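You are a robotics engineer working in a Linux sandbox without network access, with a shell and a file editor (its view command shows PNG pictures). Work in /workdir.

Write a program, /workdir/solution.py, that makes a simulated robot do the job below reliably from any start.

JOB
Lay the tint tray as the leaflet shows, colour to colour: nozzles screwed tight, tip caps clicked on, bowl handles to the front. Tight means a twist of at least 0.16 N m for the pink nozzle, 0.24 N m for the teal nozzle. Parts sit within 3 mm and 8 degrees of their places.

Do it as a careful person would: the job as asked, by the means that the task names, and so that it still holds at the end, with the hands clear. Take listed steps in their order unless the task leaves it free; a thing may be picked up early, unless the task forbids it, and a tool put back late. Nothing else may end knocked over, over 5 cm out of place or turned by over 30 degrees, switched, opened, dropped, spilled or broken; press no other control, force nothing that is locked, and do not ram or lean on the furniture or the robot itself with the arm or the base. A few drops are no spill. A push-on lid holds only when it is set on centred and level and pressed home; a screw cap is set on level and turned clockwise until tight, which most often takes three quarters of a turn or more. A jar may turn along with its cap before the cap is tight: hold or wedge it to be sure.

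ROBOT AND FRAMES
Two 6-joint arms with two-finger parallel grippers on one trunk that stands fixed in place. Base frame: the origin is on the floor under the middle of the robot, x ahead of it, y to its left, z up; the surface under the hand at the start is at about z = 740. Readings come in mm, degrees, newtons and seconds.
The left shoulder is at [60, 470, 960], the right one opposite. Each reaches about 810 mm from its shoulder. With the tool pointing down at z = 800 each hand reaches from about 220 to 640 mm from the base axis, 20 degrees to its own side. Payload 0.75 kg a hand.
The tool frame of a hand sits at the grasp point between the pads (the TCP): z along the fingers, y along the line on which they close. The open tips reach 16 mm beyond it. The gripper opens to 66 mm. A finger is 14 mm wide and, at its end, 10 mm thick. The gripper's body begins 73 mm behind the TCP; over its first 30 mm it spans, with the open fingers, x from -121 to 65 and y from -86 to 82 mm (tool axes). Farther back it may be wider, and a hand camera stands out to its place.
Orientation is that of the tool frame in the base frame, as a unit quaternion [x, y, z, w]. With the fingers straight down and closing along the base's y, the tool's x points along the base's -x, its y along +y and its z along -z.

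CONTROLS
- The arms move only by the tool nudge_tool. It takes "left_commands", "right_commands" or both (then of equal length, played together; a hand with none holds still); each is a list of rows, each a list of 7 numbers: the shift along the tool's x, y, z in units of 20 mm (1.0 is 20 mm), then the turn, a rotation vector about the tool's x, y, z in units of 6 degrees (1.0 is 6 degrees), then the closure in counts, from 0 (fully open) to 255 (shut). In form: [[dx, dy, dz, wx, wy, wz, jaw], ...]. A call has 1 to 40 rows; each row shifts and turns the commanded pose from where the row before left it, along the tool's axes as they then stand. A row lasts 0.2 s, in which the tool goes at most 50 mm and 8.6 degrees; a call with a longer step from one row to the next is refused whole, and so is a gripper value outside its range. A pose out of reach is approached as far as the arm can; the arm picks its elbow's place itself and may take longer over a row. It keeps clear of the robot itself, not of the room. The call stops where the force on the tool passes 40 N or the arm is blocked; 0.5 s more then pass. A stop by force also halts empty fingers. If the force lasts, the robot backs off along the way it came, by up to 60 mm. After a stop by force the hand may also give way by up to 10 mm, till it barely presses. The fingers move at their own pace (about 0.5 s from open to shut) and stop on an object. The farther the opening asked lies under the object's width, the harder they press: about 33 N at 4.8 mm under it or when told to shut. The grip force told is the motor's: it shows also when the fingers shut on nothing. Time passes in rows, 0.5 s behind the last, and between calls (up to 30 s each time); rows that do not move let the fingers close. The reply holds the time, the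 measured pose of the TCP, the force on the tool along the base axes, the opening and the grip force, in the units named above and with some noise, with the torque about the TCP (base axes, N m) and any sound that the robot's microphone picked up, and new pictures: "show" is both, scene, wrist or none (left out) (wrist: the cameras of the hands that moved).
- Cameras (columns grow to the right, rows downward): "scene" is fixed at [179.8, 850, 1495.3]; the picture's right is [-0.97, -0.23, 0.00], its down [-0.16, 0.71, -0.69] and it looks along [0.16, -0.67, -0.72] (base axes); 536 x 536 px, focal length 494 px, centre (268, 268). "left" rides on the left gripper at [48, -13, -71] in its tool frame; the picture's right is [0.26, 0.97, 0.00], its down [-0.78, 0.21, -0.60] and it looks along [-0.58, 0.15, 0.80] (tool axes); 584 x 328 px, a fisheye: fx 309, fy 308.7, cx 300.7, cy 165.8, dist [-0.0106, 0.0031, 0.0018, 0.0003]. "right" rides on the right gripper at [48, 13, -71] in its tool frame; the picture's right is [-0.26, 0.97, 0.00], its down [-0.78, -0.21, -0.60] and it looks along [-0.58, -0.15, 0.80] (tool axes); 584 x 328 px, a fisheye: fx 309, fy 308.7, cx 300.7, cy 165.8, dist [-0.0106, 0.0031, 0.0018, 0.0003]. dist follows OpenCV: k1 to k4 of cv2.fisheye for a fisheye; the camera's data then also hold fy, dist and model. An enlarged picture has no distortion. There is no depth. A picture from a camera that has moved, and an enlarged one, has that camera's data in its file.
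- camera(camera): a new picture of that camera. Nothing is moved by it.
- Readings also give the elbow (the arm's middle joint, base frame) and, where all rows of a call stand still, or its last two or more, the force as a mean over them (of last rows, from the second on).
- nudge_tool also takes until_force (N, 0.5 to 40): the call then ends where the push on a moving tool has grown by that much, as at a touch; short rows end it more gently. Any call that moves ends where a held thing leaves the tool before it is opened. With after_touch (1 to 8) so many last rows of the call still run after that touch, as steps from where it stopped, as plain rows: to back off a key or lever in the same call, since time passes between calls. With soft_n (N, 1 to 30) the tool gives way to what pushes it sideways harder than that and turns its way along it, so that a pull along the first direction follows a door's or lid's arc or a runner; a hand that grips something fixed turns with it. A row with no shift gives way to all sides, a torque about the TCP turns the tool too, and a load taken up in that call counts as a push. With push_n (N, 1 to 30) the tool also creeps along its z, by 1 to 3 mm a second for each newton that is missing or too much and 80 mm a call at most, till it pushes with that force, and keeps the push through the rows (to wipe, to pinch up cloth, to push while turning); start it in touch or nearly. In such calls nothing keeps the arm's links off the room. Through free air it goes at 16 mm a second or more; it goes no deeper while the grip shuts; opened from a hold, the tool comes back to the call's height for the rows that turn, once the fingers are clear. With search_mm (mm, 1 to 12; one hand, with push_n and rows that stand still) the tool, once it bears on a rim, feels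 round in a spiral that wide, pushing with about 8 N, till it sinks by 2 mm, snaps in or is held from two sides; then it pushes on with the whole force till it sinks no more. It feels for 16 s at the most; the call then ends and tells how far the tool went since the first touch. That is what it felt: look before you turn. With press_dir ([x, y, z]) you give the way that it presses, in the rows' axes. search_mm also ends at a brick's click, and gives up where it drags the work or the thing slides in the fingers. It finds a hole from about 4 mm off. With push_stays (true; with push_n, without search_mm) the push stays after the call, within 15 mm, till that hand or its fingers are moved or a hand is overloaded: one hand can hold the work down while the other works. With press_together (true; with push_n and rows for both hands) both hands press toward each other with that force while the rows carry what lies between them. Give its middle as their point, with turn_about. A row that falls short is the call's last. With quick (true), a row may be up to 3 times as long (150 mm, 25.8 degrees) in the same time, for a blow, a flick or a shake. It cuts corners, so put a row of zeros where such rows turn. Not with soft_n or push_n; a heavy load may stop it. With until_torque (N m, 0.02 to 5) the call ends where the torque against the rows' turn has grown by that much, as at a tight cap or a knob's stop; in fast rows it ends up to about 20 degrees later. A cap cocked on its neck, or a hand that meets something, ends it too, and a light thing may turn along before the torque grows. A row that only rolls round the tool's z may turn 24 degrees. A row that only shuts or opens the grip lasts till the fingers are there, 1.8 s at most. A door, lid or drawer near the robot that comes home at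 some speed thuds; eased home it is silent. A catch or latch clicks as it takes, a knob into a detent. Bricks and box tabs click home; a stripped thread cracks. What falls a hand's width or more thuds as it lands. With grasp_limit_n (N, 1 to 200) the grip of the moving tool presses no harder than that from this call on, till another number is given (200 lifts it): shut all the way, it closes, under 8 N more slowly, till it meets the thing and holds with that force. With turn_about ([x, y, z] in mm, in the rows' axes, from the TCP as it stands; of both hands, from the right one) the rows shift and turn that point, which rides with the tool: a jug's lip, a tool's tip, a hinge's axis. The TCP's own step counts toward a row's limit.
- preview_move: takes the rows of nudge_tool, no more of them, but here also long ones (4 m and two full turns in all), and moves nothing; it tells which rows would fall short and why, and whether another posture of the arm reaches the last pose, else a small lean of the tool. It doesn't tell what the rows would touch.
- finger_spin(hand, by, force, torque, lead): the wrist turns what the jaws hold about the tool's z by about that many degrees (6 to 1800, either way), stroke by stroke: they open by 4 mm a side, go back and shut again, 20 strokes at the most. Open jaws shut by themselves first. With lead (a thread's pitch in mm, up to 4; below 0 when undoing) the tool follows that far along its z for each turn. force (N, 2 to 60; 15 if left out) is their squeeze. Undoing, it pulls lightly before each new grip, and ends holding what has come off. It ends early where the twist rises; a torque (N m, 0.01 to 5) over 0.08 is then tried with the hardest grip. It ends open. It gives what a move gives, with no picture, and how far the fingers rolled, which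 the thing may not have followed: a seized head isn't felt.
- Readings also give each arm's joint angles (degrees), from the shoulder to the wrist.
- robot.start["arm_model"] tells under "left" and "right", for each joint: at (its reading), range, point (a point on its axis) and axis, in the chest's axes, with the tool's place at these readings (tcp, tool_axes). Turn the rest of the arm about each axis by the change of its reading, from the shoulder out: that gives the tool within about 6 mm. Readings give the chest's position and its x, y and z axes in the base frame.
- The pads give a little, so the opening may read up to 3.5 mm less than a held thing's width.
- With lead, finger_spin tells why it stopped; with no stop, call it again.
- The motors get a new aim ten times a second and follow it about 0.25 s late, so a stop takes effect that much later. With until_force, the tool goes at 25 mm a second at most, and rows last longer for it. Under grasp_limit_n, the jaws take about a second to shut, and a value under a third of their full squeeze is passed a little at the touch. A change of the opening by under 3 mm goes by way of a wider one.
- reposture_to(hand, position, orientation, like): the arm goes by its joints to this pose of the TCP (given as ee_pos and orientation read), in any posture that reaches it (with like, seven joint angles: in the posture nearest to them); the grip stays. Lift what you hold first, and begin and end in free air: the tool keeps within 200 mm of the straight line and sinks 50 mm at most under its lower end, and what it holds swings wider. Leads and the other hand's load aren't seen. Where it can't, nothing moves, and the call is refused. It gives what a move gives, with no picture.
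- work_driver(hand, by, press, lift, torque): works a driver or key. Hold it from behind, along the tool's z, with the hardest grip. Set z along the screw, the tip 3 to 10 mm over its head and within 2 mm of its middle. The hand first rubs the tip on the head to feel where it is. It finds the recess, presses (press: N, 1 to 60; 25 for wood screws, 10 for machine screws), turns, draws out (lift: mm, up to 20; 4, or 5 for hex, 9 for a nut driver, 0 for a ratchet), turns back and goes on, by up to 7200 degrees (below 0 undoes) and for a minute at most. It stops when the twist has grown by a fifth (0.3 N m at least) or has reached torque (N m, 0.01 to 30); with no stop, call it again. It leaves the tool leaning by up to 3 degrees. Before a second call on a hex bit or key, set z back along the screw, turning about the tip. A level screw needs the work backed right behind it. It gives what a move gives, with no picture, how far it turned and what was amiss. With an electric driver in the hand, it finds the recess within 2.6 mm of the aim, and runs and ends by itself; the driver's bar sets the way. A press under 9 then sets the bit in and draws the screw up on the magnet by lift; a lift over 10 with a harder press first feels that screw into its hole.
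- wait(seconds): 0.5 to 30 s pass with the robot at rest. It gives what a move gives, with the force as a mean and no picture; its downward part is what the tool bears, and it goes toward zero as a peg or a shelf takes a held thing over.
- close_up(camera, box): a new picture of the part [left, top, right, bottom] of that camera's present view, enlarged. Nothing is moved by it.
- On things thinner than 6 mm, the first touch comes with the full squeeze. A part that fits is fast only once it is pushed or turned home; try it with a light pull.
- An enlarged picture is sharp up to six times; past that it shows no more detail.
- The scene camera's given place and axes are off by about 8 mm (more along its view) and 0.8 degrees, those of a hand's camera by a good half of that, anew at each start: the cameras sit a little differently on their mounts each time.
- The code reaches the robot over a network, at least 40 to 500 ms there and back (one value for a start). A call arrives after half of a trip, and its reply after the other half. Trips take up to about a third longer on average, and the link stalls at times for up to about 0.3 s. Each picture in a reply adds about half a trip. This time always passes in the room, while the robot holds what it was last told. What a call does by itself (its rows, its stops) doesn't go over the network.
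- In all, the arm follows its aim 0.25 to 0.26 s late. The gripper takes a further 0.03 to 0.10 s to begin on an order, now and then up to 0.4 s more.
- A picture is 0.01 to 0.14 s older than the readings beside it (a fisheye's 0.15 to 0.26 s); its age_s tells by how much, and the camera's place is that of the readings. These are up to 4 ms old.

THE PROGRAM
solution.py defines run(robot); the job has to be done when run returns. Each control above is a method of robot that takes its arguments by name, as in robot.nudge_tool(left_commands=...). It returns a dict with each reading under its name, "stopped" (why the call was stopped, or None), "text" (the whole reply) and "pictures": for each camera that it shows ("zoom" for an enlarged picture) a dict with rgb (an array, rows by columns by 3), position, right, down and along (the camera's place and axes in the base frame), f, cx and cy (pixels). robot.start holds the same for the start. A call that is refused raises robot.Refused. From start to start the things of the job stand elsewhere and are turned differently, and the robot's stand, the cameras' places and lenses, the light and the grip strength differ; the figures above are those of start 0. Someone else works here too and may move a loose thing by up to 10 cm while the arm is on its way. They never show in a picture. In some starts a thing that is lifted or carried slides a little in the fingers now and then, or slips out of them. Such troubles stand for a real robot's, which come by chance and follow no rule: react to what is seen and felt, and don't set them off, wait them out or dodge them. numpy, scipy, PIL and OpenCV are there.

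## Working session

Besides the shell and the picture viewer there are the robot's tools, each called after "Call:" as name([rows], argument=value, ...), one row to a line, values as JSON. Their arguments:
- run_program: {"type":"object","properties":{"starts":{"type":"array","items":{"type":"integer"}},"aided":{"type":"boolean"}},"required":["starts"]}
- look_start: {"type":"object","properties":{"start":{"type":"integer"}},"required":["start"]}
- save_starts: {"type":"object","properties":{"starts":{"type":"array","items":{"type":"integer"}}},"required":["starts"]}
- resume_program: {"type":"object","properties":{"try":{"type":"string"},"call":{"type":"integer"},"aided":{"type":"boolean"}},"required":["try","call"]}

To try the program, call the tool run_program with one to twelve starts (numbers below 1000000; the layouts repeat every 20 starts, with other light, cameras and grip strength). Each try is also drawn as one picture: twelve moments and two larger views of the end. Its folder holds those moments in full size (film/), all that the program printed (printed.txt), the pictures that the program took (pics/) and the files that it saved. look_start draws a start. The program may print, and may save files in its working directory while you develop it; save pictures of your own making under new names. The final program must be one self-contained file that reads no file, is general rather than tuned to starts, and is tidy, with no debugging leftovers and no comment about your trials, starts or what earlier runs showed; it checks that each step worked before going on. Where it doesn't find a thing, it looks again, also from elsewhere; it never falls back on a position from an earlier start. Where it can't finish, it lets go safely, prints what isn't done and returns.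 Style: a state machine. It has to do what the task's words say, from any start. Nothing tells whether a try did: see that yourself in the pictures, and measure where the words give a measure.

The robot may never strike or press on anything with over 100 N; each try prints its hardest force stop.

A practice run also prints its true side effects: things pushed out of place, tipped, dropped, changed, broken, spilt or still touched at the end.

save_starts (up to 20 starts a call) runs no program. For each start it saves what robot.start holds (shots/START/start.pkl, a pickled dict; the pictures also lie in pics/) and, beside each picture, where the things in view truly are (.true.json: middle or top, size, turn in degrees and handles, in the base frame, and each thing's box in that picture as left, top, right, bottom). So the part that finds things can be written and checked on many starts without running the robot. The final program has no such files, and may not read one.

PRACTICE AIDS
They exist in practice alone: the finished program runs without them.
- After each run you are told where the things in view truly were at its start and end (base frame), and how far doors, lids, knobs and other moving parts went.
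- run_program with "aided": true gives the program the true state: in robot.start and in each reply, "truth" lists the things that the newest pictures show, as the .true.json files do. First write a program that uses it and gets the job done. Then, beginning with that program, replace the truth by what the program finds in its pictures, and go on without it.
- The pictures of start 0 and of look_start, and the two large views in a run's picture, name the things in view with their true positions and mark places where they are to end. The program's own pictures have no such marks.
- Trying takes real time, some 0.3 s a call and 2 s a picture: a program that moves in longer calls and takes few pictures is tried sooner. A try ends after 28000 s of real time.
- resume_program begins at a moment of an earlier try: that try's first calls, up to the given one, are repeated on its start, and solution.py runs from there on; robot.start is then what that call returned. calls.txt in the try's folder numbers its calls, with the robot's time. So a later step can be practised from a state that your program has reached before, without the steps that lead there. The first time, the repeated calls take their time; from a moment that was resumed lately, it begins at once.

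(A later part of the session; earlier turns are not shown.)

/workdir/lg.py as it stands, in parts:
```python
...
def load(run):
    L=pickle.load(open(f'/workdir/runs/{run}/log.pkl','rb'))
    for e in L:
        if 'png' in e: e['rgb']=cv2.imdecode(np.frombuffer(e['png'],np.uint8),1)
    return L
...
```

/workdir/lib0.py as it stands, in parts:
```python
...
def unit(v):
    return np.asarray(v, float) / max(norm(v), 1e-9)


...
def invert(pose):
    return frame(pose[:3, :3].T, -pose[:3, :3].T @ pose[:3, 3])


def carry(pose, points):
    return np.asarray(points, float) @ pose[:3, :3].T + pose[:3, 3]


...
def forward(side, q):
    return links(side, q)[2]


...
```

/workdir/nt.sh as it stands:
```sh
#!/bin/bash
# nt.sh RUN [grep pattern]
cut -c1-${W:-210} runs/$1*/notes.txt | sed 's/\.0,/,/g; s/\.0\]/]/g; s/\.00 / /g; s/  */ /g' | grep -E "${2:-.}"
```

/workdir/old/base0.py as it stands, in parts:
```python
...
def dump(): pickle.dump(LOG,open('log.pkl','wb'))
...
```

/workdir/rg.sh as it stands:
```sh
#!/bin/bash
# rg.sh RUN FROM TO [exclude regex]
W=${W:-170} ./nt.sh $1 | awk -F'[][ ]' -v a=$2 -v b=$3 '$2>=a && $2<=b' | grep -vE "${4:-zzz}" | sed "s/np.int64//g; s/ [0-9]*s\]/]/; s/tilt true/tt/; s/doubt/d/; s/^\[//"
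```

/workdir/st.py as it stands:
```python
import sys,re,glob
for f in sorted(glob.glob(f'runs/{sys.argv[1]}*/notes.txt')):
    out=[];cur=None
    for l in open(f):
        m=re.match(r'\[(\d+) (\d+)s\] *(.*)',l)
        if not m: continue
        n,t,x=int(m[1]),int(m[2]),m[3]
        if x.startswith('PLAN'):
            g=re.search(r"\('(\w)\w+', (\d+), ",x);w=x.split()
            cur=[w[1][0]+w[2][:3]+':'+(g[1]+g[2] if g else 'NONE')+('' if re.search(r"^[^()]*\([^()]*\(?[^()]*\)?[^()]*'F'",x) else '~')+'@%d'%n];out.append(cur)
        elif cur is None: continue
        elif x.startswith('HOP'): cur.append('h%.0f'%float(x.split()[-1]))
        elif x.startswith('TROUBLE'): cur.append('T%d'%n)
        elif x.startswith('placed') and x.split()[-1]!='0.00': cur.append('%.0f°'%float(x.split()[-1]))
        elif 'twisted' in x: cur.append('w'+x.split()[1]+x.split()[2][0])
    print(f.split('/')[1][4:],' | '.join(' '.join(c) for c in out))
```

```bash
cd /workdir; python st.py 037; grep -A14 Traceback runs/037_start37/notes.txt | tail -9; for r in runs/037*; do echo $r $(stat -c %y $r/notes.txt | cut -c12-19) $(tail -1 $r/notes.txt) $(ls $r/pics | wc -l); done
```

```text
start27 pbru:l10~@103 h1 -11° | pbot:r3@159 h0 | tbot:r2@233 h1 | tnoz:r3@296 h18 h16 h7 w0T w0T | pnoz:r4~@512 T517 | pnoz:r5@524 h6 w0T w0T | ttip:r4@679 h-0 | ptip:r1~@749 h0 | ptip:l2@805 h0 | ttub:r26~@854 h-2 -11° | ttub:r0@894 h-1 -0° | ptub:r26~@945 h-3 86° | ptub:l0@997 h-1 0° | pbru:l13@1053 h1 1° | tbru:l19~@1106 T1126 | tbru:l39@1141 T1166 | tbru:NONE~@1179 T1179 | tbru:NONE~@1185 T1185 | pbow:l5@1191 h-2 -1° | tbow:l0@1249 h15 h2 3° | pbow:l5@1332 h0 2°
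start35 pbru:l9~@61 h-1 -23° | tbot:l3@96 h-0 | pbot:l46~@155 | tbru:l59~@280 T283 | tbru:l59~@294 h-1 58° | pbot:l4@358 h0 | tnoz:r4@414 h5 w0F w0F w1T w1T | pnoz:l4@553 h13 h13 h13 h13 h6 w0F w0T w0T | ptip:l2@740 h-0 | ttip:r4@781 h0 | ttub:l37~@839 h-2 -48° | ttub:l18~@883 h-0 16° | ttub:l30@940 h-2 0° | ptub:r47~@990 h1 69° | ptub:l56@1039 h0 1° | tbru:l44@1099 h0 -5° | pbru:l0@1159 h2 1° | pbow:l5@1215 h0 0° | tbow:l2@1262 h1 0°
start37 pbot:l3@61 h0 | tbot:r4@114 h-1 | pnoz:l4@170 h13 h13 h13 h13 h6 w0F w0T w0T | tnoz:r5@356 T359 | tnoz:r5@367 h14 h10 h13 h13 h14 h13 h13 h13 h13 h13 h13 T560
start50 tbot:l2@61 h1 | pbot:l46~@107 | tbru:l59~@225 h1 63° | pbot:l3@252 h1 | pnoz:l0@307 h13 h13 h13 h5 w0T w0T | tnoz:l4@456 h6 w0F w0T w0T | ptip:l1@567 h-1 | ttip:l4@612 h1 | ptub:l58~@659 T681 | ptub:r58~@694 T717 | ptub:l52~@730 T756 | ptub:l47~@769 T791 | ptub:l57~@805 h-1 -16° | ptub:l1@856 h-0 0° | ttub:l41~@910 h-1 -50° | ttub:l0~@960 h-0 -46° | ttub:l30@1023 h-1 -0° | tbru:l20@1066 h1 -1° | pbru:l3~@1130 h0 -76° | pbru:l14@1188 h2 0° | tbow:l5@1241 h0 -0° | pbow:l6@1285 h-0 -0°
start51 tbot:l2@63 h1 | pbot:l40~@130 h1 72° | pbot:l41~@188 | tbru:l59~@293 h-1 61° | tbru:l13~@329 h-0 -41° | pbot:r4~@378 h1 | pbot:l0@427 h-1 | pnoz:r4~@477 h1 | pnoz:l1@524 h6 w0F w0T w0T | tnoz:r4@628 h6 w0F w0F w1T w1T | ptip:l0@766 h2 | ttip:r4@811 h12 h1 T870 | ttip:r30@879 h-0 T908 | ttip:r30@926 h-6 T951 | ttip:r30~@968 h-2 T991 | pbot:l0@1172 h1 | tbot:l6~@1308 h1 | tbot:l0@1357 h0 | pnoz:NONE~@1409 T1409 | pbot:l15~@1455 T1458 | pbot:l6@1488 T1514 | pbot:l6@1526 h3 T1586 | pbot:NONE~@1593 T1593 w0F w0T w0T | ttip:r0@1671 h8 h9 h9 h9 h9 h7 h8 h10 h8 h9 h9 T1888 | ttip:r30@1895 h9 h7 | ttub:l22~@1945 h2 -21° | ttub:l0~@1994 h-1 -23° | ttub:l30@2053 T2074 | ttub:l22~@2086 h-1 -31°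 | ttub:l0~@2125 h-1 -62° | ttub:r32@2174 h-2 -1° | ptub:l37~@2221 h-3 -36° | ptub:l1@2264 h-1 1° | tbru:l7@2312 h2 -4° | pbru:l42~@2375 h4 -88° | pbru:l14@2429 h1 1° | tbow:l5@2491 h0 -1° | pbow:l5@2540 h-0 -1°
start58 pbru:l9~@63 h-1 -52° | tbot:l2@104 h2 | pbot:l40~@164 h2 60° | pbot:l41~@224 | tbru:l59~@330 h-2 59° | tbru:l13~@372 h-2 67° | pbot:r6~@416 h11 h11 h10 h9 h10 h11 h9 h10 h10 h10 h9 T641 | pbot:r27~@648 h9 h9 h8 h8 h8 h8 h8 h8 h8 h8 h8 T830 | pbot:r27~@836 h4 h4 h4 T888 | pbot:r5~@896 h10 h10 h10 h10 h10 h9 h9 h9 h8 h10 h10 T1124 | pbot:r27~@1131 h-1 | pbot:l0@1160 h-1 | tnoz:r4@1214 h14 h13 h13 h13 h14 h6 w0F w0T w0T | pnoz:r4~@1422 h1 | pnoz:l1@1473 h6 w0F w0F w1T w1T | ttip:r4@1620 h0 | ptip:r5@1674 h-0 | ptub:r41~@1755 h-4 58° | ptub:l1@1793 h0 1° | ttub:r41~@1861 h-3 79° | ttub:r13@1906 h13 h-1 -1° | tbru:l13@1997 h2 -1° | pbru:l13@2061 h3 -2° | tbow:l1@2128 h0 -0° | pbow:l5@2170 h2 -0°
    ~~~~~~~^^^^^^^^^^^^^^^^^^^^^^^^^^^^^^^^^^^^^^^^
  File "solution.py", line 2397, in run
    state = state()
  File "solution.py", line 2484, in plan
    way = Planner(room, part).way_to_place()
          ~~~~~~~^^^^^^^^^^^^
  File "solution.py", line 967, in __init__
    self.add([self.station(part.pose, part.seated), self.station(room.seat_of(part) @ turn(z=kind.spin), True, final=True)])
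                                                                 ~~~~~~~~~~~~^^^^^^
runs/037_start27 22:19:44 [1401 2309s] END cpu 322 584
runs/037_start35 22:30:54 [1319 2470s] END cpu 680 576
runs/037_start37 21:46:41 [568 1103s] END cpu 158 212
runs/037_start50 22:19:59 [1337 2091s] END cpu 591 606
runs/037_start51 23:40:55 [2602 4578s] END cpu 995 1290
runs/037_start58 22:56:00 [2228 3042s] END cpu 706 836
```

```bash
cd /workdir; for r in runs/036* runs/037*; do echo $r $(stat -c %y $r/solution.py | cut -c12-19) $(ls -tr $r/pics | head -1 | xargs -I{} stat -c %y $r/pics/{} | cut -c12-19) $(stat -c %y $r/notes.txt | cut -c12-19) $(tail -1 $r/notes.txt); done; ./rg.sh 037_start37 356 570 'STATE|miss|fit tray|pushed|cand' | head -75
```

```text
runs/036_start42 19:07:55 00:00:00 20:06:25 [1393 2319s] END cpu 322
runs/036_start44 19:08:36 00:00:00 20:20:37 [1388 3065s] END cpu 531
runs/036_start55 19:07:56 00:00:00 20:30:43 [1687 2906s] END cpu 1013
runs/036_start60 19:08:39 00:00:00 20:16:34 [1318 2702s] END cpu 542
runs/036_start67 19:07:55 00:00:00 20:00:24 [1253 2015s] END cpu 312
runs/036_start72 19:07:56 00:00:00 20:13:31 [1398 2544s] END cpu 477
runs/037_start27 21:10:19 00:00:00 22:19:44 [1401 2309s] END cpu 322
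runs/037_start35 21:11:09 00:00:00 22:30:54 [1319 2470s] END cpu 680
runs/037_start37 21:10:25 00:00:00 21:46:41 [568 1103s] END cpu 158
runs/037_start50 21:10:25 00:00:00 22:19:59 [1337 2091s] END cpu 591
runs/037_start51 21:10:24 00:00:00 23:40:55 [2602 4578s] END cpu 995
runs/037_start58 21:11:20 00:00:00 22:56:00 [2228 3042s] END cpu 706
356] fit pink nozzle OK n [34] sup 0.97 moved [-0.08 1.98 0.38] 0.1deg d 0.6 err [2.23 3.04 0.05] tt 0 mine 0.2
356] screwed 2 -0.63
356] PLAN teal nozzle [('right', 5, (165), 3.5, 'F')]
359] fit teal nozzle OK n [34] sup 1 moved [-3.43 -3.01 -0.46] 0.1deg d 1.2 err [ 2.07 0.95 -1.24] tt 0 mine 0.2
359] fit pink tip cap weak n [0] sup 0 moved [ 0. -0. 0.] 0.0deg d 4.4 err [ 4.43 3.21 -0.26] tt 0 mine 0.1
359] fit teal tip cap weak n [0] sup 0 moved [0. 0. 0.] 0.0deg d 4.4 err [ 5.01 3.87 -0.24] tt 0 mine 0.1
359] fit pink tube weak n [0] sup 0 moved [0. 0. 0.] 0.0deg d 7.8 err [3.32 1.83 0.66] tt 94 mine 94.7
359] fit teal tube weak n [0] sup 0 moved [0. 0. 0.] 0.0deg d 7.8 err [4.31 3.25 0.2 ] tt 94 mine 95.0
359] fit teal brush DENIED n [0] sup 0 moved [-0. 0. 0.] 0.0deg d 11.0 err [5.3 6.02 0.16] tt 90 mine 90.9
359] fit teal brush DENIED n [0] sup 0 moved [-0. 0. 0.] 0.0deg d 28.9 err [5.3 6.02 0.16] tt 90 mine 90.9
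359] TROUBLE the teal brush is not where it was
367] fit pink bottle OK n [26 38 24] sup 1 moved [ 0.33 1.13 -0.81] 0.2deg d 2.0 err [ 2.13 3.21 -0.38] tt 0 mine 0.3
367] fit teal bottle OK n [ 0 54 13] sup 0.96 moved [ 0.36 0.02 -0.17] 0.2deg d 2.1 err [2.23 3.86 0.03] tt 0 mine 0.0
367] fit pink nozzle OK n [ 0 0 18] sup 1 moved [-0.74 -0.85 0.39] 0.5deg d 2.7 err [ 1.9 3.76 -0.63] tt 0 mine 0.8
367] fit teal nozzle weak n [4 0 0] sup 1 moved [ 1.08 0.56 -0.06] 0.0deg d 3.3 err [ 2.07 0.95 -1.24] tt 0 mine 0.2
367] fit pink tip cap weak n [0 0 0] sup 0 moved [ 0. -0. 0.] 0.0deg d 4.4 err [ 4.43 3.21 -0.26] tt 0 mine 0.1
367] fit teal tip cap weak n [0 0 0] sup 0 moved [0. 0. 0.] 0.0deg d 4.4 err [ 5.01 3.87 -0.24] tt 0 mine 0.1
367] fit pink tube weak n [0 0 0] sup 0 moved [0. 0. 0.] 0.0deg d 7.8 err [3.32 1.83 0.66] tt 94 mine 94.7
367] fit teal tube weak n [0 0 0] sup 0 moved [0. 0. 0.] 0.0deg d 7.8 err [4.31 3.25 0.2 ] tt 94 mine 95.0
367] fit pink brush OK n [73 50 82] sup 1 moved [ 0.16 0.52 -0.27] 0.4deg d 1.7 err [1.43 3.25 0.23] tt 90 mine 89.8
367] fit teal brush OK n [54 74 84] sup 0.97 moved [-3.34 -0.27 0.13] 5.2deg d 1.7 err [1.96 5.75 0.28] tt 90 mine 90.4
367] fit pink bowl weak n [0 0 7] sup 1 moved [0.02 0.56 0.04] 0.6deg d 3.1 err [-1.34 4.2 -0.82] tt 0 mine 0.1
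367] fit teal bowl weak n [0 0 0] sup 0 moved [0. 0. 0.] 0.0deg d 4.6 err [-0.03 2.8 -0.45] tt 0 mine 0.3
367] PLAN teal nozzle [('right', 5, (165), 3.5, 'F')]
370] fit teal nozzle OK n [35] sup 0.97 moved [ 0.24 -0.23 -0.3 ] 0.1deg d 1.2 err [ 2.31 0.72 -1.55] tt 0 mine 0.2
370] fit pink tip cap weak n [0] sup 0 moved [ 0. -0. 0.] 0.0deg d 4.4 err [ 4.43 3.21 -0.26] tt 0 mine 0.1
370] fit teal tip cap weak n [0] sup 0 moved [0. 0. 0.] 0.0deg d 4.4 err [ 5.01 3.87 -0.24] tt 0 mine 0.1
370] fit pink tube weak n [0] sup 0 moved [0. 0. 0.] 0.0deg d 7.8 err [3.32 1.83 0.66] tt 94 mine 94.7
370] fit teal tube weak n [0] sup 0 moved [0. 0. 0.] 0.0deg d 7.8 err [4.31 3.25 0.2 ] tt 94 mine 95.0
370] fit teal brush OK n [17] sup 1 moved [-0.8 -2.6 -0.49] 1.2deg d 3.4 err [ 1.16 3.16 -0.2 ] tt 90 mine 90.0
372] fit teal nozzle OK n [80] sup 0.87 moved [-0.74 0.58 0.37] 0.1deg d 0.8 err [ 1.57 1.3 -1.18] tt 0 mine 0.2
378] fit teal nozzle OK n [48] sup 0.59 moved [ 0.07 -0.04 0.4 ] 0.0deg d 0.9 err [ 1.64 1.26 -0.78] tt 0 mine 0.2
382] gap 29.80
387] fit teal nozzle OK n [40] sup 0.51 moved [-0.28 -0.55 -0.26] 0.2deg d 0.3 err [ 1.72 1.02 -1.22] tt 1 mine 1.1
389] fit teal nozzle weak n [17] sup 0.40 moved [-0.14 0.17 -0.19] 0.1deg d 0.4 err [1.92 1.36 1.18] tt 5 mine 0.4
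389] fit pink tip cap weak n [0] sup 0 moved [ 0. -0. 0.] 0.0deg d 4.4 err [ 4.43 3.21 -0.26] tt 0 mine 0.1
389] fit pink brush OK n [19] sup 1 moved [ 0.66 -3.13 0.06] 0.4deg d 3.7 err [2.09 0.13 0.28] tt 90 mine 89.8
389] fit teal brush OK n [26] sup 1 moved [ 1.89 -0.18 0.47] 1.2deg d 4.1 err [3.05 2.98 0.27] tt 90 mine 90.1
390] fit teal nozzle weak n [35] sup 0.38 moved [-0.36 -0.2 -0.81] 0.5deg d 0.3 err [1.89 0.66 1.33] tt 5 mine 0.4
391] fit teal bottle OK n [29] sup 1 moved [0.24 0.55 0.05] 0.2deg d 0.6 err [ 2.37 1.2 -0.72] tt 0 mine 0.3
393] fit teal nozzle OK n [39] sup 0.42 moved [-0.4 -0.29 -0.98] 0.7deg d 0.3 err [ 1.41 0.78 -0.25] tt 5 mine 0.6
393] fit teal bottle OK n [27] sup 0.84 moved [-0.4 -0.19 -0.03] 0.1deg d 0.5 err [ 1.96 1.01 -0.74] tt 0 mine 0.4
403] HOP 0 0 height 14.34
406] fit teal nozzle OK n [65] sup 0.72 moved [ 0.84 0.33 -0.96] 5.5deg d 0.7 err [ 1.96 0.89 -0.84] tt 4 mine 3.4
406] fit teal bottle OK n [27] sup 0.73 moved [-0.12 0.18 0.09] 0.0deg d 0.5 err [ 1.84 0.2 -0.65] tt 0 mine 0.4
417] HOP 1 0 height 9.72
420] fit teal nozzle OK n [67] sup 0.74 moved [-0. 0.06 -0.01] 0.1deg d 0.3 err [ 1.75 1.38 -0.48] tt 2 mine 2.4
420] fit teal bottle OK n [15] sup 0.42 moved [ 0.12 -0.28 0.2 ] 0.1deg d 0.5 err [ 1.96 0.92 -0.45] tt 0 mine 0.3
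436] HOP -1 0 height 13.32
439] fit teal nozzle OK n [72] sup 0.78 moved [-0.02 0.07 0.02] 0.0deg d 0.3 err [ 1.37 0.6 -0.52] tt 0 mine 0.5
439] fit teal bottle OK n [17] sup 0.53 moved [-0.02 0.18 0.14] 0.1deg d 0.6 err [ 1.94 0.09 -0.31] tt 0 mine 0.3
447] HOP 0 0 height 13.40
450] fit teal nozzle OK n [67] sup 0.73 moved [-0.02 0.03 -0.05] 0.1deg d 0.3 err [ 1.78 1.1 -0.86] tt 1 mine 0.2
450] fit teal bottle OK n [17] sup 0.53 moved [-0.24 0.2 0.07] 0.1deg d 0.6 err [ 1.71 0.29 -0.23] tt 0 mine 0.3
460] HOP 2 0 height 13.81
463] fit teal nozzle OK n [64] sup 0.71 moved [ 0.05 -0.02 0.06] 0.1deg d 0.3 err [ 2.01 1.14 -1.29] tt 1 mine 0.5
463] fit teal bottle OK n [22] sup 0.67 moved [-0.25 0.05 0.07] 0.1deg d 0.5 err [ 1.46 0.34 -0.16] tt 0 mine 0.4
475] HOP 0 1 height 13.06
478] fit teal nozzle OK n [72] sup 0.78 moved [ 0.01 -0.03 0.01] 0.0deg d 0.3 err [ 1.38 1.42 -1.3 ] tt 0 mine 0.6
478] fit teal bottle OK n [26] sup 0.76 moved [-0.17 -0.08 0.12] 0.0deg d 0.5 err [ 1.29 0.26 -0.04] tt 0 mine 0.4
498] HOP 0 -1 height 13.22
501] fit teal nozzle OK n [69] sup 0.75 moved [-0.01 0.01 -0.04] 0.0deg d 0.3 err [ 1.98 1.12 -1.06] tt 1 mine 0.5
501] fit teal bottle OK n [22] sup 0.73 moved [0.02 0.02 0.17] 0.0deg d 0.5 err [1.31 0.29 0.13] tt 0 mine 0.4
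514] HOP 1 1 height 12.73
517] fit teal nozzle OK n [68] sup 0.76 moved [0.11 0.03 0.14] 0.3deg d 0.3 err [ 1.58 0.72 -0.58] tt 0 mine 0.5
517] fit teal bottle OK n [22] sup 0.56 moved [-0.41 -0.04 0.02] 0.2deg d 0.6 err [0.9 0.25 0.15] tt 0 mine 0.5
528] HOP 1 -1 height 12.77
531] fit teal nozzle OK n [75] sup 0.82 moved [ 0.03 0.01 -0.02] 0.1deg d 0.3 err [ 1.79 0.94 -1.4 ] tt 1 mine 0.7
531] fit teal bottle OK n [21] sup 0.53 moved [-0.22 -0.14 0.08] 0.1deg d 0.5 err [0.68 0.11 0.24] tt 0 mine 0.6
545] HOP -1 1 height 12.71
548] fit teal nozzle OK n [73] sup 0.79 moved [-0.08 0. -0.11] 0.2deg d 0.3 err [ 2.41 1.05 -1.25] tt 0 mine 1.0
548] fit teal bottle OK n [29] sup 0.81 moved [0.03 0.26 0.07] 0.1deg d 0.5 err [0.7 0.36 0.3 ] tt 0 mine 0.5
558] HOP -1 -1 height 12.76
560] TROUBLE the teal nozzle does not go into its place
568] fit pink bottle OK n [ 8 16 6] sup 0.79 moved [ 0.17 0.11 -0.1 ] 0.4deg d 2.9 err [ 2. 2.5 -0.58] tt 0 mine 0.5
```

```bash
cd /workdir; export OMP_NUM_THREADS=1 OPENBLAS_NUM_THREADS=1; grep -l search_mm exp/* old/* src_ctx8/* 2>/dev/null | head; cat > h1.py <<'E'
import sys,glob,re,pickle,numpy as np,lib0 as S
np.set_printoptions(precision=1,suppress=True,linewidth=170)
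out=[]
for r in sorted(glob.glob('runs/03[3-7]*')):
    L=pickle.load(open(r+'/log.pkl','rb'));hops=[];part=None
    for l in open(r+'/notes.txt'):
        m=re.match(r'\[(\d+) \d+s\] PLAN (\w+ \w+) \[\(.(\w+)., (\d+),(.*)',l)
        if m: part,side,g,fin=m[2],m[3],int(m[4]),m[5].count('(')<=1 and "'F'" in m[5]
        m=re.match(r'\[(\d+) \d+s\] HOP (\S+) (\S+) height (\S+)',l)
        if m and 'nozzle' in part and fin: hops.append((int(m[1]),part,side,g,int(m[2]),int(m[3]),float(m[4])))
    for n,part,side,g,a,b,h in hops:
        i=max(k for k,e in enumerate(L) if e['tag']=='call' and e['n']<=n)
        bn=part[:5]+'bottle'
        fb=next(e for e in L[i::-1] if e['tag']=='fit' and e['name']==bn)
        fn=next(e for e in L[i::-1] if e['tag']=='fit' and e['name']==part)
        v=next(e for e in L[i::-1] if e['tag']=='view' and e['n']==fn['views'][0]);A=v['state']['arms'][side]
        ok=lambda f:f['pose'] if f['count']>=10 and f['support']>=.4 else f['before']
        N,B=ok(fn),ok(fb);tool=S.forward(side,A['angles']+A['offset']);grip=S.invert(tool)@N
        sends=[e for e in L[:i] if e['tag']=='send' and e['n']>v['n']]
        # foot when first within 0.8 mm of its final height or of the neck's top
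        top=S.carry(B,[0,0,114]);P=[e['pose']@grip for e in sends]
        k=next((k for k,p in enumerate(P) if p[2,3]<top[2]+1.0),len(P)-1);p=P[k]
        ray=S.unit((N[:3,3]-v['pose'][:3,3])*[1,1,0]);R=np.array([ray,np.cross(S.UP,ray)])
        T=v['truth'];tn,tb=T.get(part),T.get(part[:5]+'banded bottle');err=[np.nan]*2
        if tn and tb: err=R@((S.carry(N,[0,0,25])-tn['centre'])-(S.carry(B,[0,0,57])-tb['centre']))
        out.append((r[5:],n,g,a,b,h,R@(p[:3,3]-top),np.array(err),R@p[:3,2]*57,R@B[:3,2]*57,tn and tn['tilt'],tb and tb['tilt']))
pickle.dump(out,open('hops.pkl','wb'))
for o in out:
    if o[0]>='036': print(o[0][2:3]+o[0][9:],*o[1:5],'h%.0f'%o[5],'bel',o[6],'err',o[7],'true',o[6]-o[7],'tilt',o[8],o[9],o[10],o[11])
E
python h1.py | sed 's/  */ /g' | tail -64
```

```text
Traceback (most recent call last):
  File "/workdir/h1.py", line 5, in <module>
    L=pickle.load(open(r+'/log.pkl','rb'));hops=[];part=None
                  ~~~~^^^^^^^^^^^^^^^^^^^
FileNotFoundError: [Errno 2] No such file or directory: 'runs/033_start0/log.pkl'
```

```bash
cd /workdir; export OMP_NUM_THREADS=1 OPENBLAS_NUM_THREADS=1; ls -la runs/*/log.pkl | awk '{print $9,int($5/1e6)}' | tail -20 | tr '\n' ' '; sed -i "s#glob.glob('runs/03\[3-7\]\*')#[f[:-8] for f in glob.glob('runs/03[3-7]*/log.pkl')]#" h1.py; python h1.py | sed 's/  */ /g' | tail -64
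```

```text
runs/034_start34/log.pkl 52 runs/034_start38/log.pkl 78 runs/035_start40/log.pkl 139 runs/035_start43/log.pkl 102 runs/035_start47/log.pkl 19 runs/035_start49/log.pkl 99 runs/035_start52/log.pkl 27 runs/035_start53/log.pkl 114 runs/036_start42/log.pkl 115 runs/036_start44/log.pkl 134 runs/036_start55/log.pkl 158 runs/036_start60/log.pkl 144 runs/036_start67/log.pkl 122 runs/036_start72/log.pkl 138 runs/037_start27/log.pkl 124 runs/037_start35/log.pkl 119 runs/037_start37/log.pkl 45 runs/037_start50/log.pkl 126 runs/037_start51/log.pkl 279 runs/037_start58/log.pkl 176 667 732 0 -1 0 h4 bel [ 276.8 -159.2] err [-0.1 -0.5] true [ 277. -158.6] tilt [-24.3 -3.8] [0.2 0.3] 0 0
667 745 0 0 0 h4 bel [ 276.8 -159.2] err [-0.1 -0.5] true [ 277. -158.6] tilt [-24.3 -3.8] [0.2 0.3] 0 0
667 828 0 0 0 h2 bel [ 0.8 -0.4] err [ 0.3 -1.9] true [0.5 1.5] tilt [-0.1 -0.4] [-0.3 0.3] 0 0
672 349 4 0 0 h6 bel [-0.7 0.7] err [ 1.8 -0.2] true [-2.5 0.9] tilt [ 0.5 -0.3] [-0.1 -0.2] 1 0
672 560 14 0 0 h14 bel [-0. -0.8] err [-1. -0.2] true [ 1. -0.7] tilt [-0.3 0.2] [-0.7 -0. ] 2 0
672 573 14 1 0 h6 bel [ 1.6 -1.2] err [-1.5 0.1] true [ 3.1 -1.3] tilt [0.3 0.4] [-0.8 0.2] 0 0
672 699 14 0 0 h-1 bel [-277. -3.6] err [ 1.6 -0.6] true [-278.6 -3. ] tilt [14.2 24.5] [ 0.5 -0.7] 0 0
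672 746 14 0 0 h-7 bel [-277. -3.6] err [ 1.6 -0.6] true [-278.6 -3. ] tilt [14.2 24.5] [ 0.5 -0.7] 0 0
672 789 14 0 0 h1 bel [2.1 0.1] err [1.4 0.7] true [ 0.7 -0.6] tilt [ 0.3 -0. ] [0.3 0.8] 0 0
727 342 3 0 0 h18 bel [-1. 0.6] err [ 0.7 -0.1] true [-1.7 0.7] tilt [-0.2 -0. ] [0.2 0.1] 0 0
727 357 3 1 0 h16 bel [-1. -0.3] err [0.5 0.3] true [-1.5 -0.6] tilt [0.4 0.2] [0.1 0.1] 1 0
727 375 3 -1 0 h7 bel [-0.5 0.1] err [-0. -0.4] true [-0.4 0.5] tilt [-0. 0.2] [0.3 0.1] 2 0
727 568 5 0 0 h6 bel [ 1. -0.3] err [1.2 1.1] true [-0.2 -1.4] tilt [0.1 0.2] [-0. 0.3] 1 0
727 740 5 0 0 h-0 bel [-492.9 390.7] err [-3.6 -1.8] true [-489.3 392.5] tilt [-0.3 -0.1] [-0.3 0. ] 0 0
727 798 5 0 0 h0 bel [-492.9 390.7] err [-3.6 -1.8] true [-489.3 392.5] tilt [-0.3 -0.1] [-0.3 0. ] 0 0
727 846 5 0 0 h0 bel [ 244.5 -518.2] err [-3.2 -0.6] true [ 247.6 -517.7] tilt [-14.4 2.3] [-0.3 0.1] 0 0
735 452 4 0 0 h5 bel [-0.6 -0.7] err [0.4 0.3] true [-1. -0.9] tilt [0.4 0.3] [0. 0.1] 2 0
735 593 4 0 0 h13 bel [ 0. -0.2] err [ 0.5 -0.2] true [-0.4 -0. ] tilt [-0. 0.2] [-0.2 0.1] 1 0
735 607 4 1 0 h13 bel [ 1.2 -0.2] err [ 0.9 -0.2] true [ 0.3 -0. ] tilt [0.4 0.2] [-0. 0.1] 2 0
735 623 4 -1 0 h13 bel [-1.1 -0.9] err [ 1.3 -0.5] true [-2.4 -0.4] tilt [0.5 0.1] [-0.1 0. ] 0 0
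735 642 4 0 0 h13 bel [1. 0.2] err [1.5 0.3] true [-0.5 -0.1] tilt [ 0.6 -0.3] [-0. -0.] 2 0
735 658 4 2 0 h6 bel [ 1.3 -0.3] err [ 0.4 -0.6] true [0.9 0.3] tilt [ 0.6 -0.1] [-0.2 -0. ] 1 0
735 771 4 0 0 h-0 bel [-0.5 -1.9] err [-1.3 -1.8] true [ 0.8 -0.1] tilt [-0.7 -0.1] [0. 0.2] 0 0
735 828 4 0 0 h0 bel [-0.5 -1.9] err [-1.3 -1.8] true [ 0.8 -0.1] tilt [-0.7 -0.1] [0. 0.2] 0 0
737 218 4 0 0 h13 bel [ 0.4 -0.7] err [ 1.7 -0.4] true [-1.3 -0.3] tilt [-0.4 0.2] [-0.2 -0.2] 0 0
737 233 4 1 0 h13 bel [2.5 0.8] err [ 1.7 -0.5] true [0.8 1.3] tilt [-0.2 -0.2] [-0.2 -0.2] 1 0
737 245 4 -1 0 h13 bel [-0.8 -0.3] err [ 1. -0.7] true [-1.8 0.4] tilt [ 0.4 -0. ] [-0.2 -0.1] 1 0
737 259 4 0 0 h13 bel [ 0.5 -0.1] err [ 1. -0.6] true [-0.5 0.4] tilt [ 0.2 -0.5] [-0.2 -0.2] 1 0
737 279 4 2 0 h6 bel [1.3 0.2] err [ 0.9 -0.4] true [0.4 0.7] tilt [ 0.2 -0.1] [-0.1 -0.2] 1 0
737 403 5 0 0 h14 bel [ 1.3 -0.1] err [-0.6 -0. ] true [ 1.9 -0. ] tilt [-0.4 0. ] [-0.3 0.1] 5 0
737 417 5 1 0 h10 bel [2. 0.5] err [0.3 0.6] true [ 1.7 -0.1] tilt [ 0.1 -0.2] [-0.3 0.1] 4 0
737 436 5 -1 0 h13 bel [-1.2 -1.5] err [-0. 0.5] true [-1.2 -2. ] tilt [-0.7 -0.4] [-0.3 0. ] 2 0
737 447 5 0 0 h13 bel [ 0.2 -0.6] err [-0.3 0.7] true [ 0.5 -1.3] tilt [-0.1 0.1] [-0.3 0.1] 0 0
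737 460 5 2 0 h14 bel [1.2 0.4] err [0.4 0.7] true [ 0.8 -0.4] tilt [ 0.3 -0.2] [-0.3 0.1] 1 0
737 475 5 0 1 h13 bel [-0.3 1.8] err [0.8 0.5] true [-1.1 1.2] tilt [-0. 0.1] [-0.3 0.2] 1 0
737 498 5 0 -1 h13 bel [-0.6 -2.1] err [0.5 1. ] true [-1.2 -3.2] tilt [-0.1 0.1] [-0.3 0.2] 0 0
737 514 5 1 1 h13 bel [2. 1.2] err [0.9 0.5] true [1.1 0.6] tilt [-0.1 -0. ] [-0.3 0.2] 1 0
737 528 5 1 -1 h13 bel [ 2.3 -0.8] err [0.8 0.2] true [ 1.5 -1. ] tilt [ 0.1 -0.1] [-0.4 0.2] 0 0
737 545 5 -1 1 h13 bel [-0.6 1.1] err [1.3 0.3] true [-1.9 0.8] tilt [-0.5 0.8] [-0.5 0.2] 1 0
737 558 5 -1 -1 h13 bel [ 0.2 -1.5] err [1.8 0. ] true [-1.7 -1.5] tilt [-0.1 0.1] [-0.5 0.2] 0 0
750 342 0 0 0 h13 bel [ 0. -0.2] err [-0.9 -1.7] true [0.9 1.5] tilt [-0.1 0.1] [-0.2 0. ] 1 0
750 360 0 1 0 h13 bel [ 1. -0.2] err [-0.7 -0.5] true [1.7 0.2] tilt [-0.8 0.5] [-0.2 0. ] 0 0
750 382 0 -1 0 h13 bel [-1. 1.] err [0.5 0.6] true [-1.5 0.5] tilt [-0.6 0.1] [-0.2 0. ] 0 0
750 398 0 0 0 h5 bel [ 1.5 -0.9] err [-0.3 -0.3] true [ 1.7 -0.5] tilt [-0.3 0.2] [-0.2 0. ] 0 0
750 497 4 0 0 h6 bel [ 0.1 -0.4] err [-0.2 0.1] true [ 0.2 -0.5] tilt [-0.4 0.1] [-0.3 0.2] 0 0
750 603 4 0 0 h-1 bel [-68.3 -28.3] err [ 0.8 -0.5] true [-69.1 -27.8] tilt [-0.5 1. ] [-0.1 0.4] 0 0
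750 650 4 0 0 h1 bel [ 0.4 -1.1] err [-0.6 -0.5] true [ 1. -0.5] tilt [-0.4 0.5] [ 0.4 -0.1] 0 0
751 555 1 0 0 h6 bel [0.7 0.5] err [ 0.7 -0.8] true [0. 1.3] tilt [0.7 0.6] [-0. -0.1] 1 0
751 680 4 0 0 h6 bel [-0.9 -0.7] err [0.5 0.5] true [-1.4 -1.2] tilt [0.7 0.5] [0.2 0.4] 0 0
751 802 4 0 0 h2 bel [326.3 -24.4] err [1.2 0.3] true [325. -24.7] tilt [ 9.8 10. ] [0.4 0.1] 0 0
751 855 4 0 0 h12 bel [ 1.8 -1.8] err [ 1.2 -0.7] true [ 0.6 -1.1] tilt [-0.8 0.1] [0.2 0.4] 0 0
751 866 4 1 0 h1 bel [1.2 0.6] err [ 1.2 -0.3] true [-0.1 0.8] tilt [-0.5 -0. ] [0.2 0.4] 0 0
751 904 4 0 0 h-0 bel [-0.7 -3.6] err [ 1.1 -2.3] true [-1.9 -1.3] tilt [0.4 0.7] [0.3 0.4] 0 0
751 947 4 0 0 h-6 bel [ 0.9 -2.7] err [ 1.1 -2.1] true [-0.2 -0.6] tilt [-0.4 0.4] [ 0. -0.1] 0 0
751 983 4 0 0 h-2 bel [-141.8 -0.7] err [-61. -61.] true [-80.8 60.3] tilt [29.9 44.8] [ 19.2 -53.7] 33 33
758 1260 4 0 0 h14 bel [-3.5 -0.2] err [0.6 0.5] true [-4.1 -0.7] tilt [1. 0.1] [-0. -0.] 0 0
758 1271 4 1 0 h13 bel [ 1.3 -0.5] err [ 0.4 -0.1] true [ 0.9 -0.4] tilt [ 0. -0.1] [ 0.2 -0. ] 1 0
758 1285 4 -1 0 h13 bel [-0.7 1.7] err [ 1.8 -0.2] true [-2.5 2. ] tilt [0.3 0. ] [ 0.3 -0.1] 0 0
758 1303 4 0 0 h13 bel [-1.8 -0.7] err [0.5 0.4] true [-2.3 -1.1] tilt [0.2 0. ] [ 0.3 -0. ] 0 0
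758 1325 4 2 0 h14 bel [1.7 0.2] err [ 1.2 -0.4] true [0.5 0.5] tilt [ 0.8 -0. ] [ 0.6 -0.1] 1 0
758 1337 4 0 1 h6 bel [0.6 1.6] err [ 1.5 -0.4] true [-0.9 2. ] tilt [1. 0.] [ 0.4 -0.1] 1 0
758 1519 1 0 0 h6 bel [ 1.1 -1. ] err [0.8 0.8] true [ 0.3 -1.8] tilt [-0.3 0. ] [-0.1 -0.1] 1 0
758 1663 1 0 0 h0 bel [-344.6 -75.4] err [-0.1 -1.3] true [-344.5 -74.1] tilt [27.7 24.2] [-0.2 0. ] 0 0
758 1732 1 0 0 h-0 bel [ 39.5 -553. ] err [0.6 2.9] true [ 38.9 -555.9] tilt [-42.3 -4.5] [-0.1 -0.1] 0 0
```

```bash
cd /workdir && ls && wc -l src/* && ls runs | tail -12
```

```text
an1.py
an2.py
bld.py
br.py
c1.py
c2.py
ck.py
dbg.py
dev.py
e1.py
e10a.py
e10b.py
e11a.py
e11b.py
e11c.py
e11d.py
e9a.py
e9b.py
e9c.py
e9d.py
e9e.py
e9f.py
ed.py
ex.py
exp
f1.py
f2.py
f3.py
f4.py
f5.py
f6.py
fi.py
fi.sh
fit0.py
h1.py
hops.pkl
js.py
lay.py
lg.py
lib0.py
mk.sh
mont.py
names.py
nt.sh
o1.txt
o2.txt
obs1.pkl
old
ov.py
p1.py
p10.py
p1a.txt
p1b.txt
p2.py
p3.py
p4.py
p5.py
p6.py
p7.py
p8.py
p9.py
pics
plot.py
q1.py
q2.py
r1.py
rg.sh
runs
sh1.py
shots
sim.py
solution.py
src
src_ctx10
src_ctx8
src_ctx9
st.py
start0
tab.py
   164 src/a_geom.py
   288 src/b_view.py
   132 src/c_shapes.py
   113 src/d_parts.py
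   170 src/e_room.py
   391 src/f_plan.py
   385 src/g_arm.py
   147 src/h_sight.py
   189 src/i_find.py
   284 src/j_skills.py
    98 src/k_scout.py
   225 src/l_job.py
  2586 total
036_start42
036_start44
036_start55
036_start60
036_start67
036_start72
037_start27
037_start35
037_start37
037_start50
037_start51
037_start58
```

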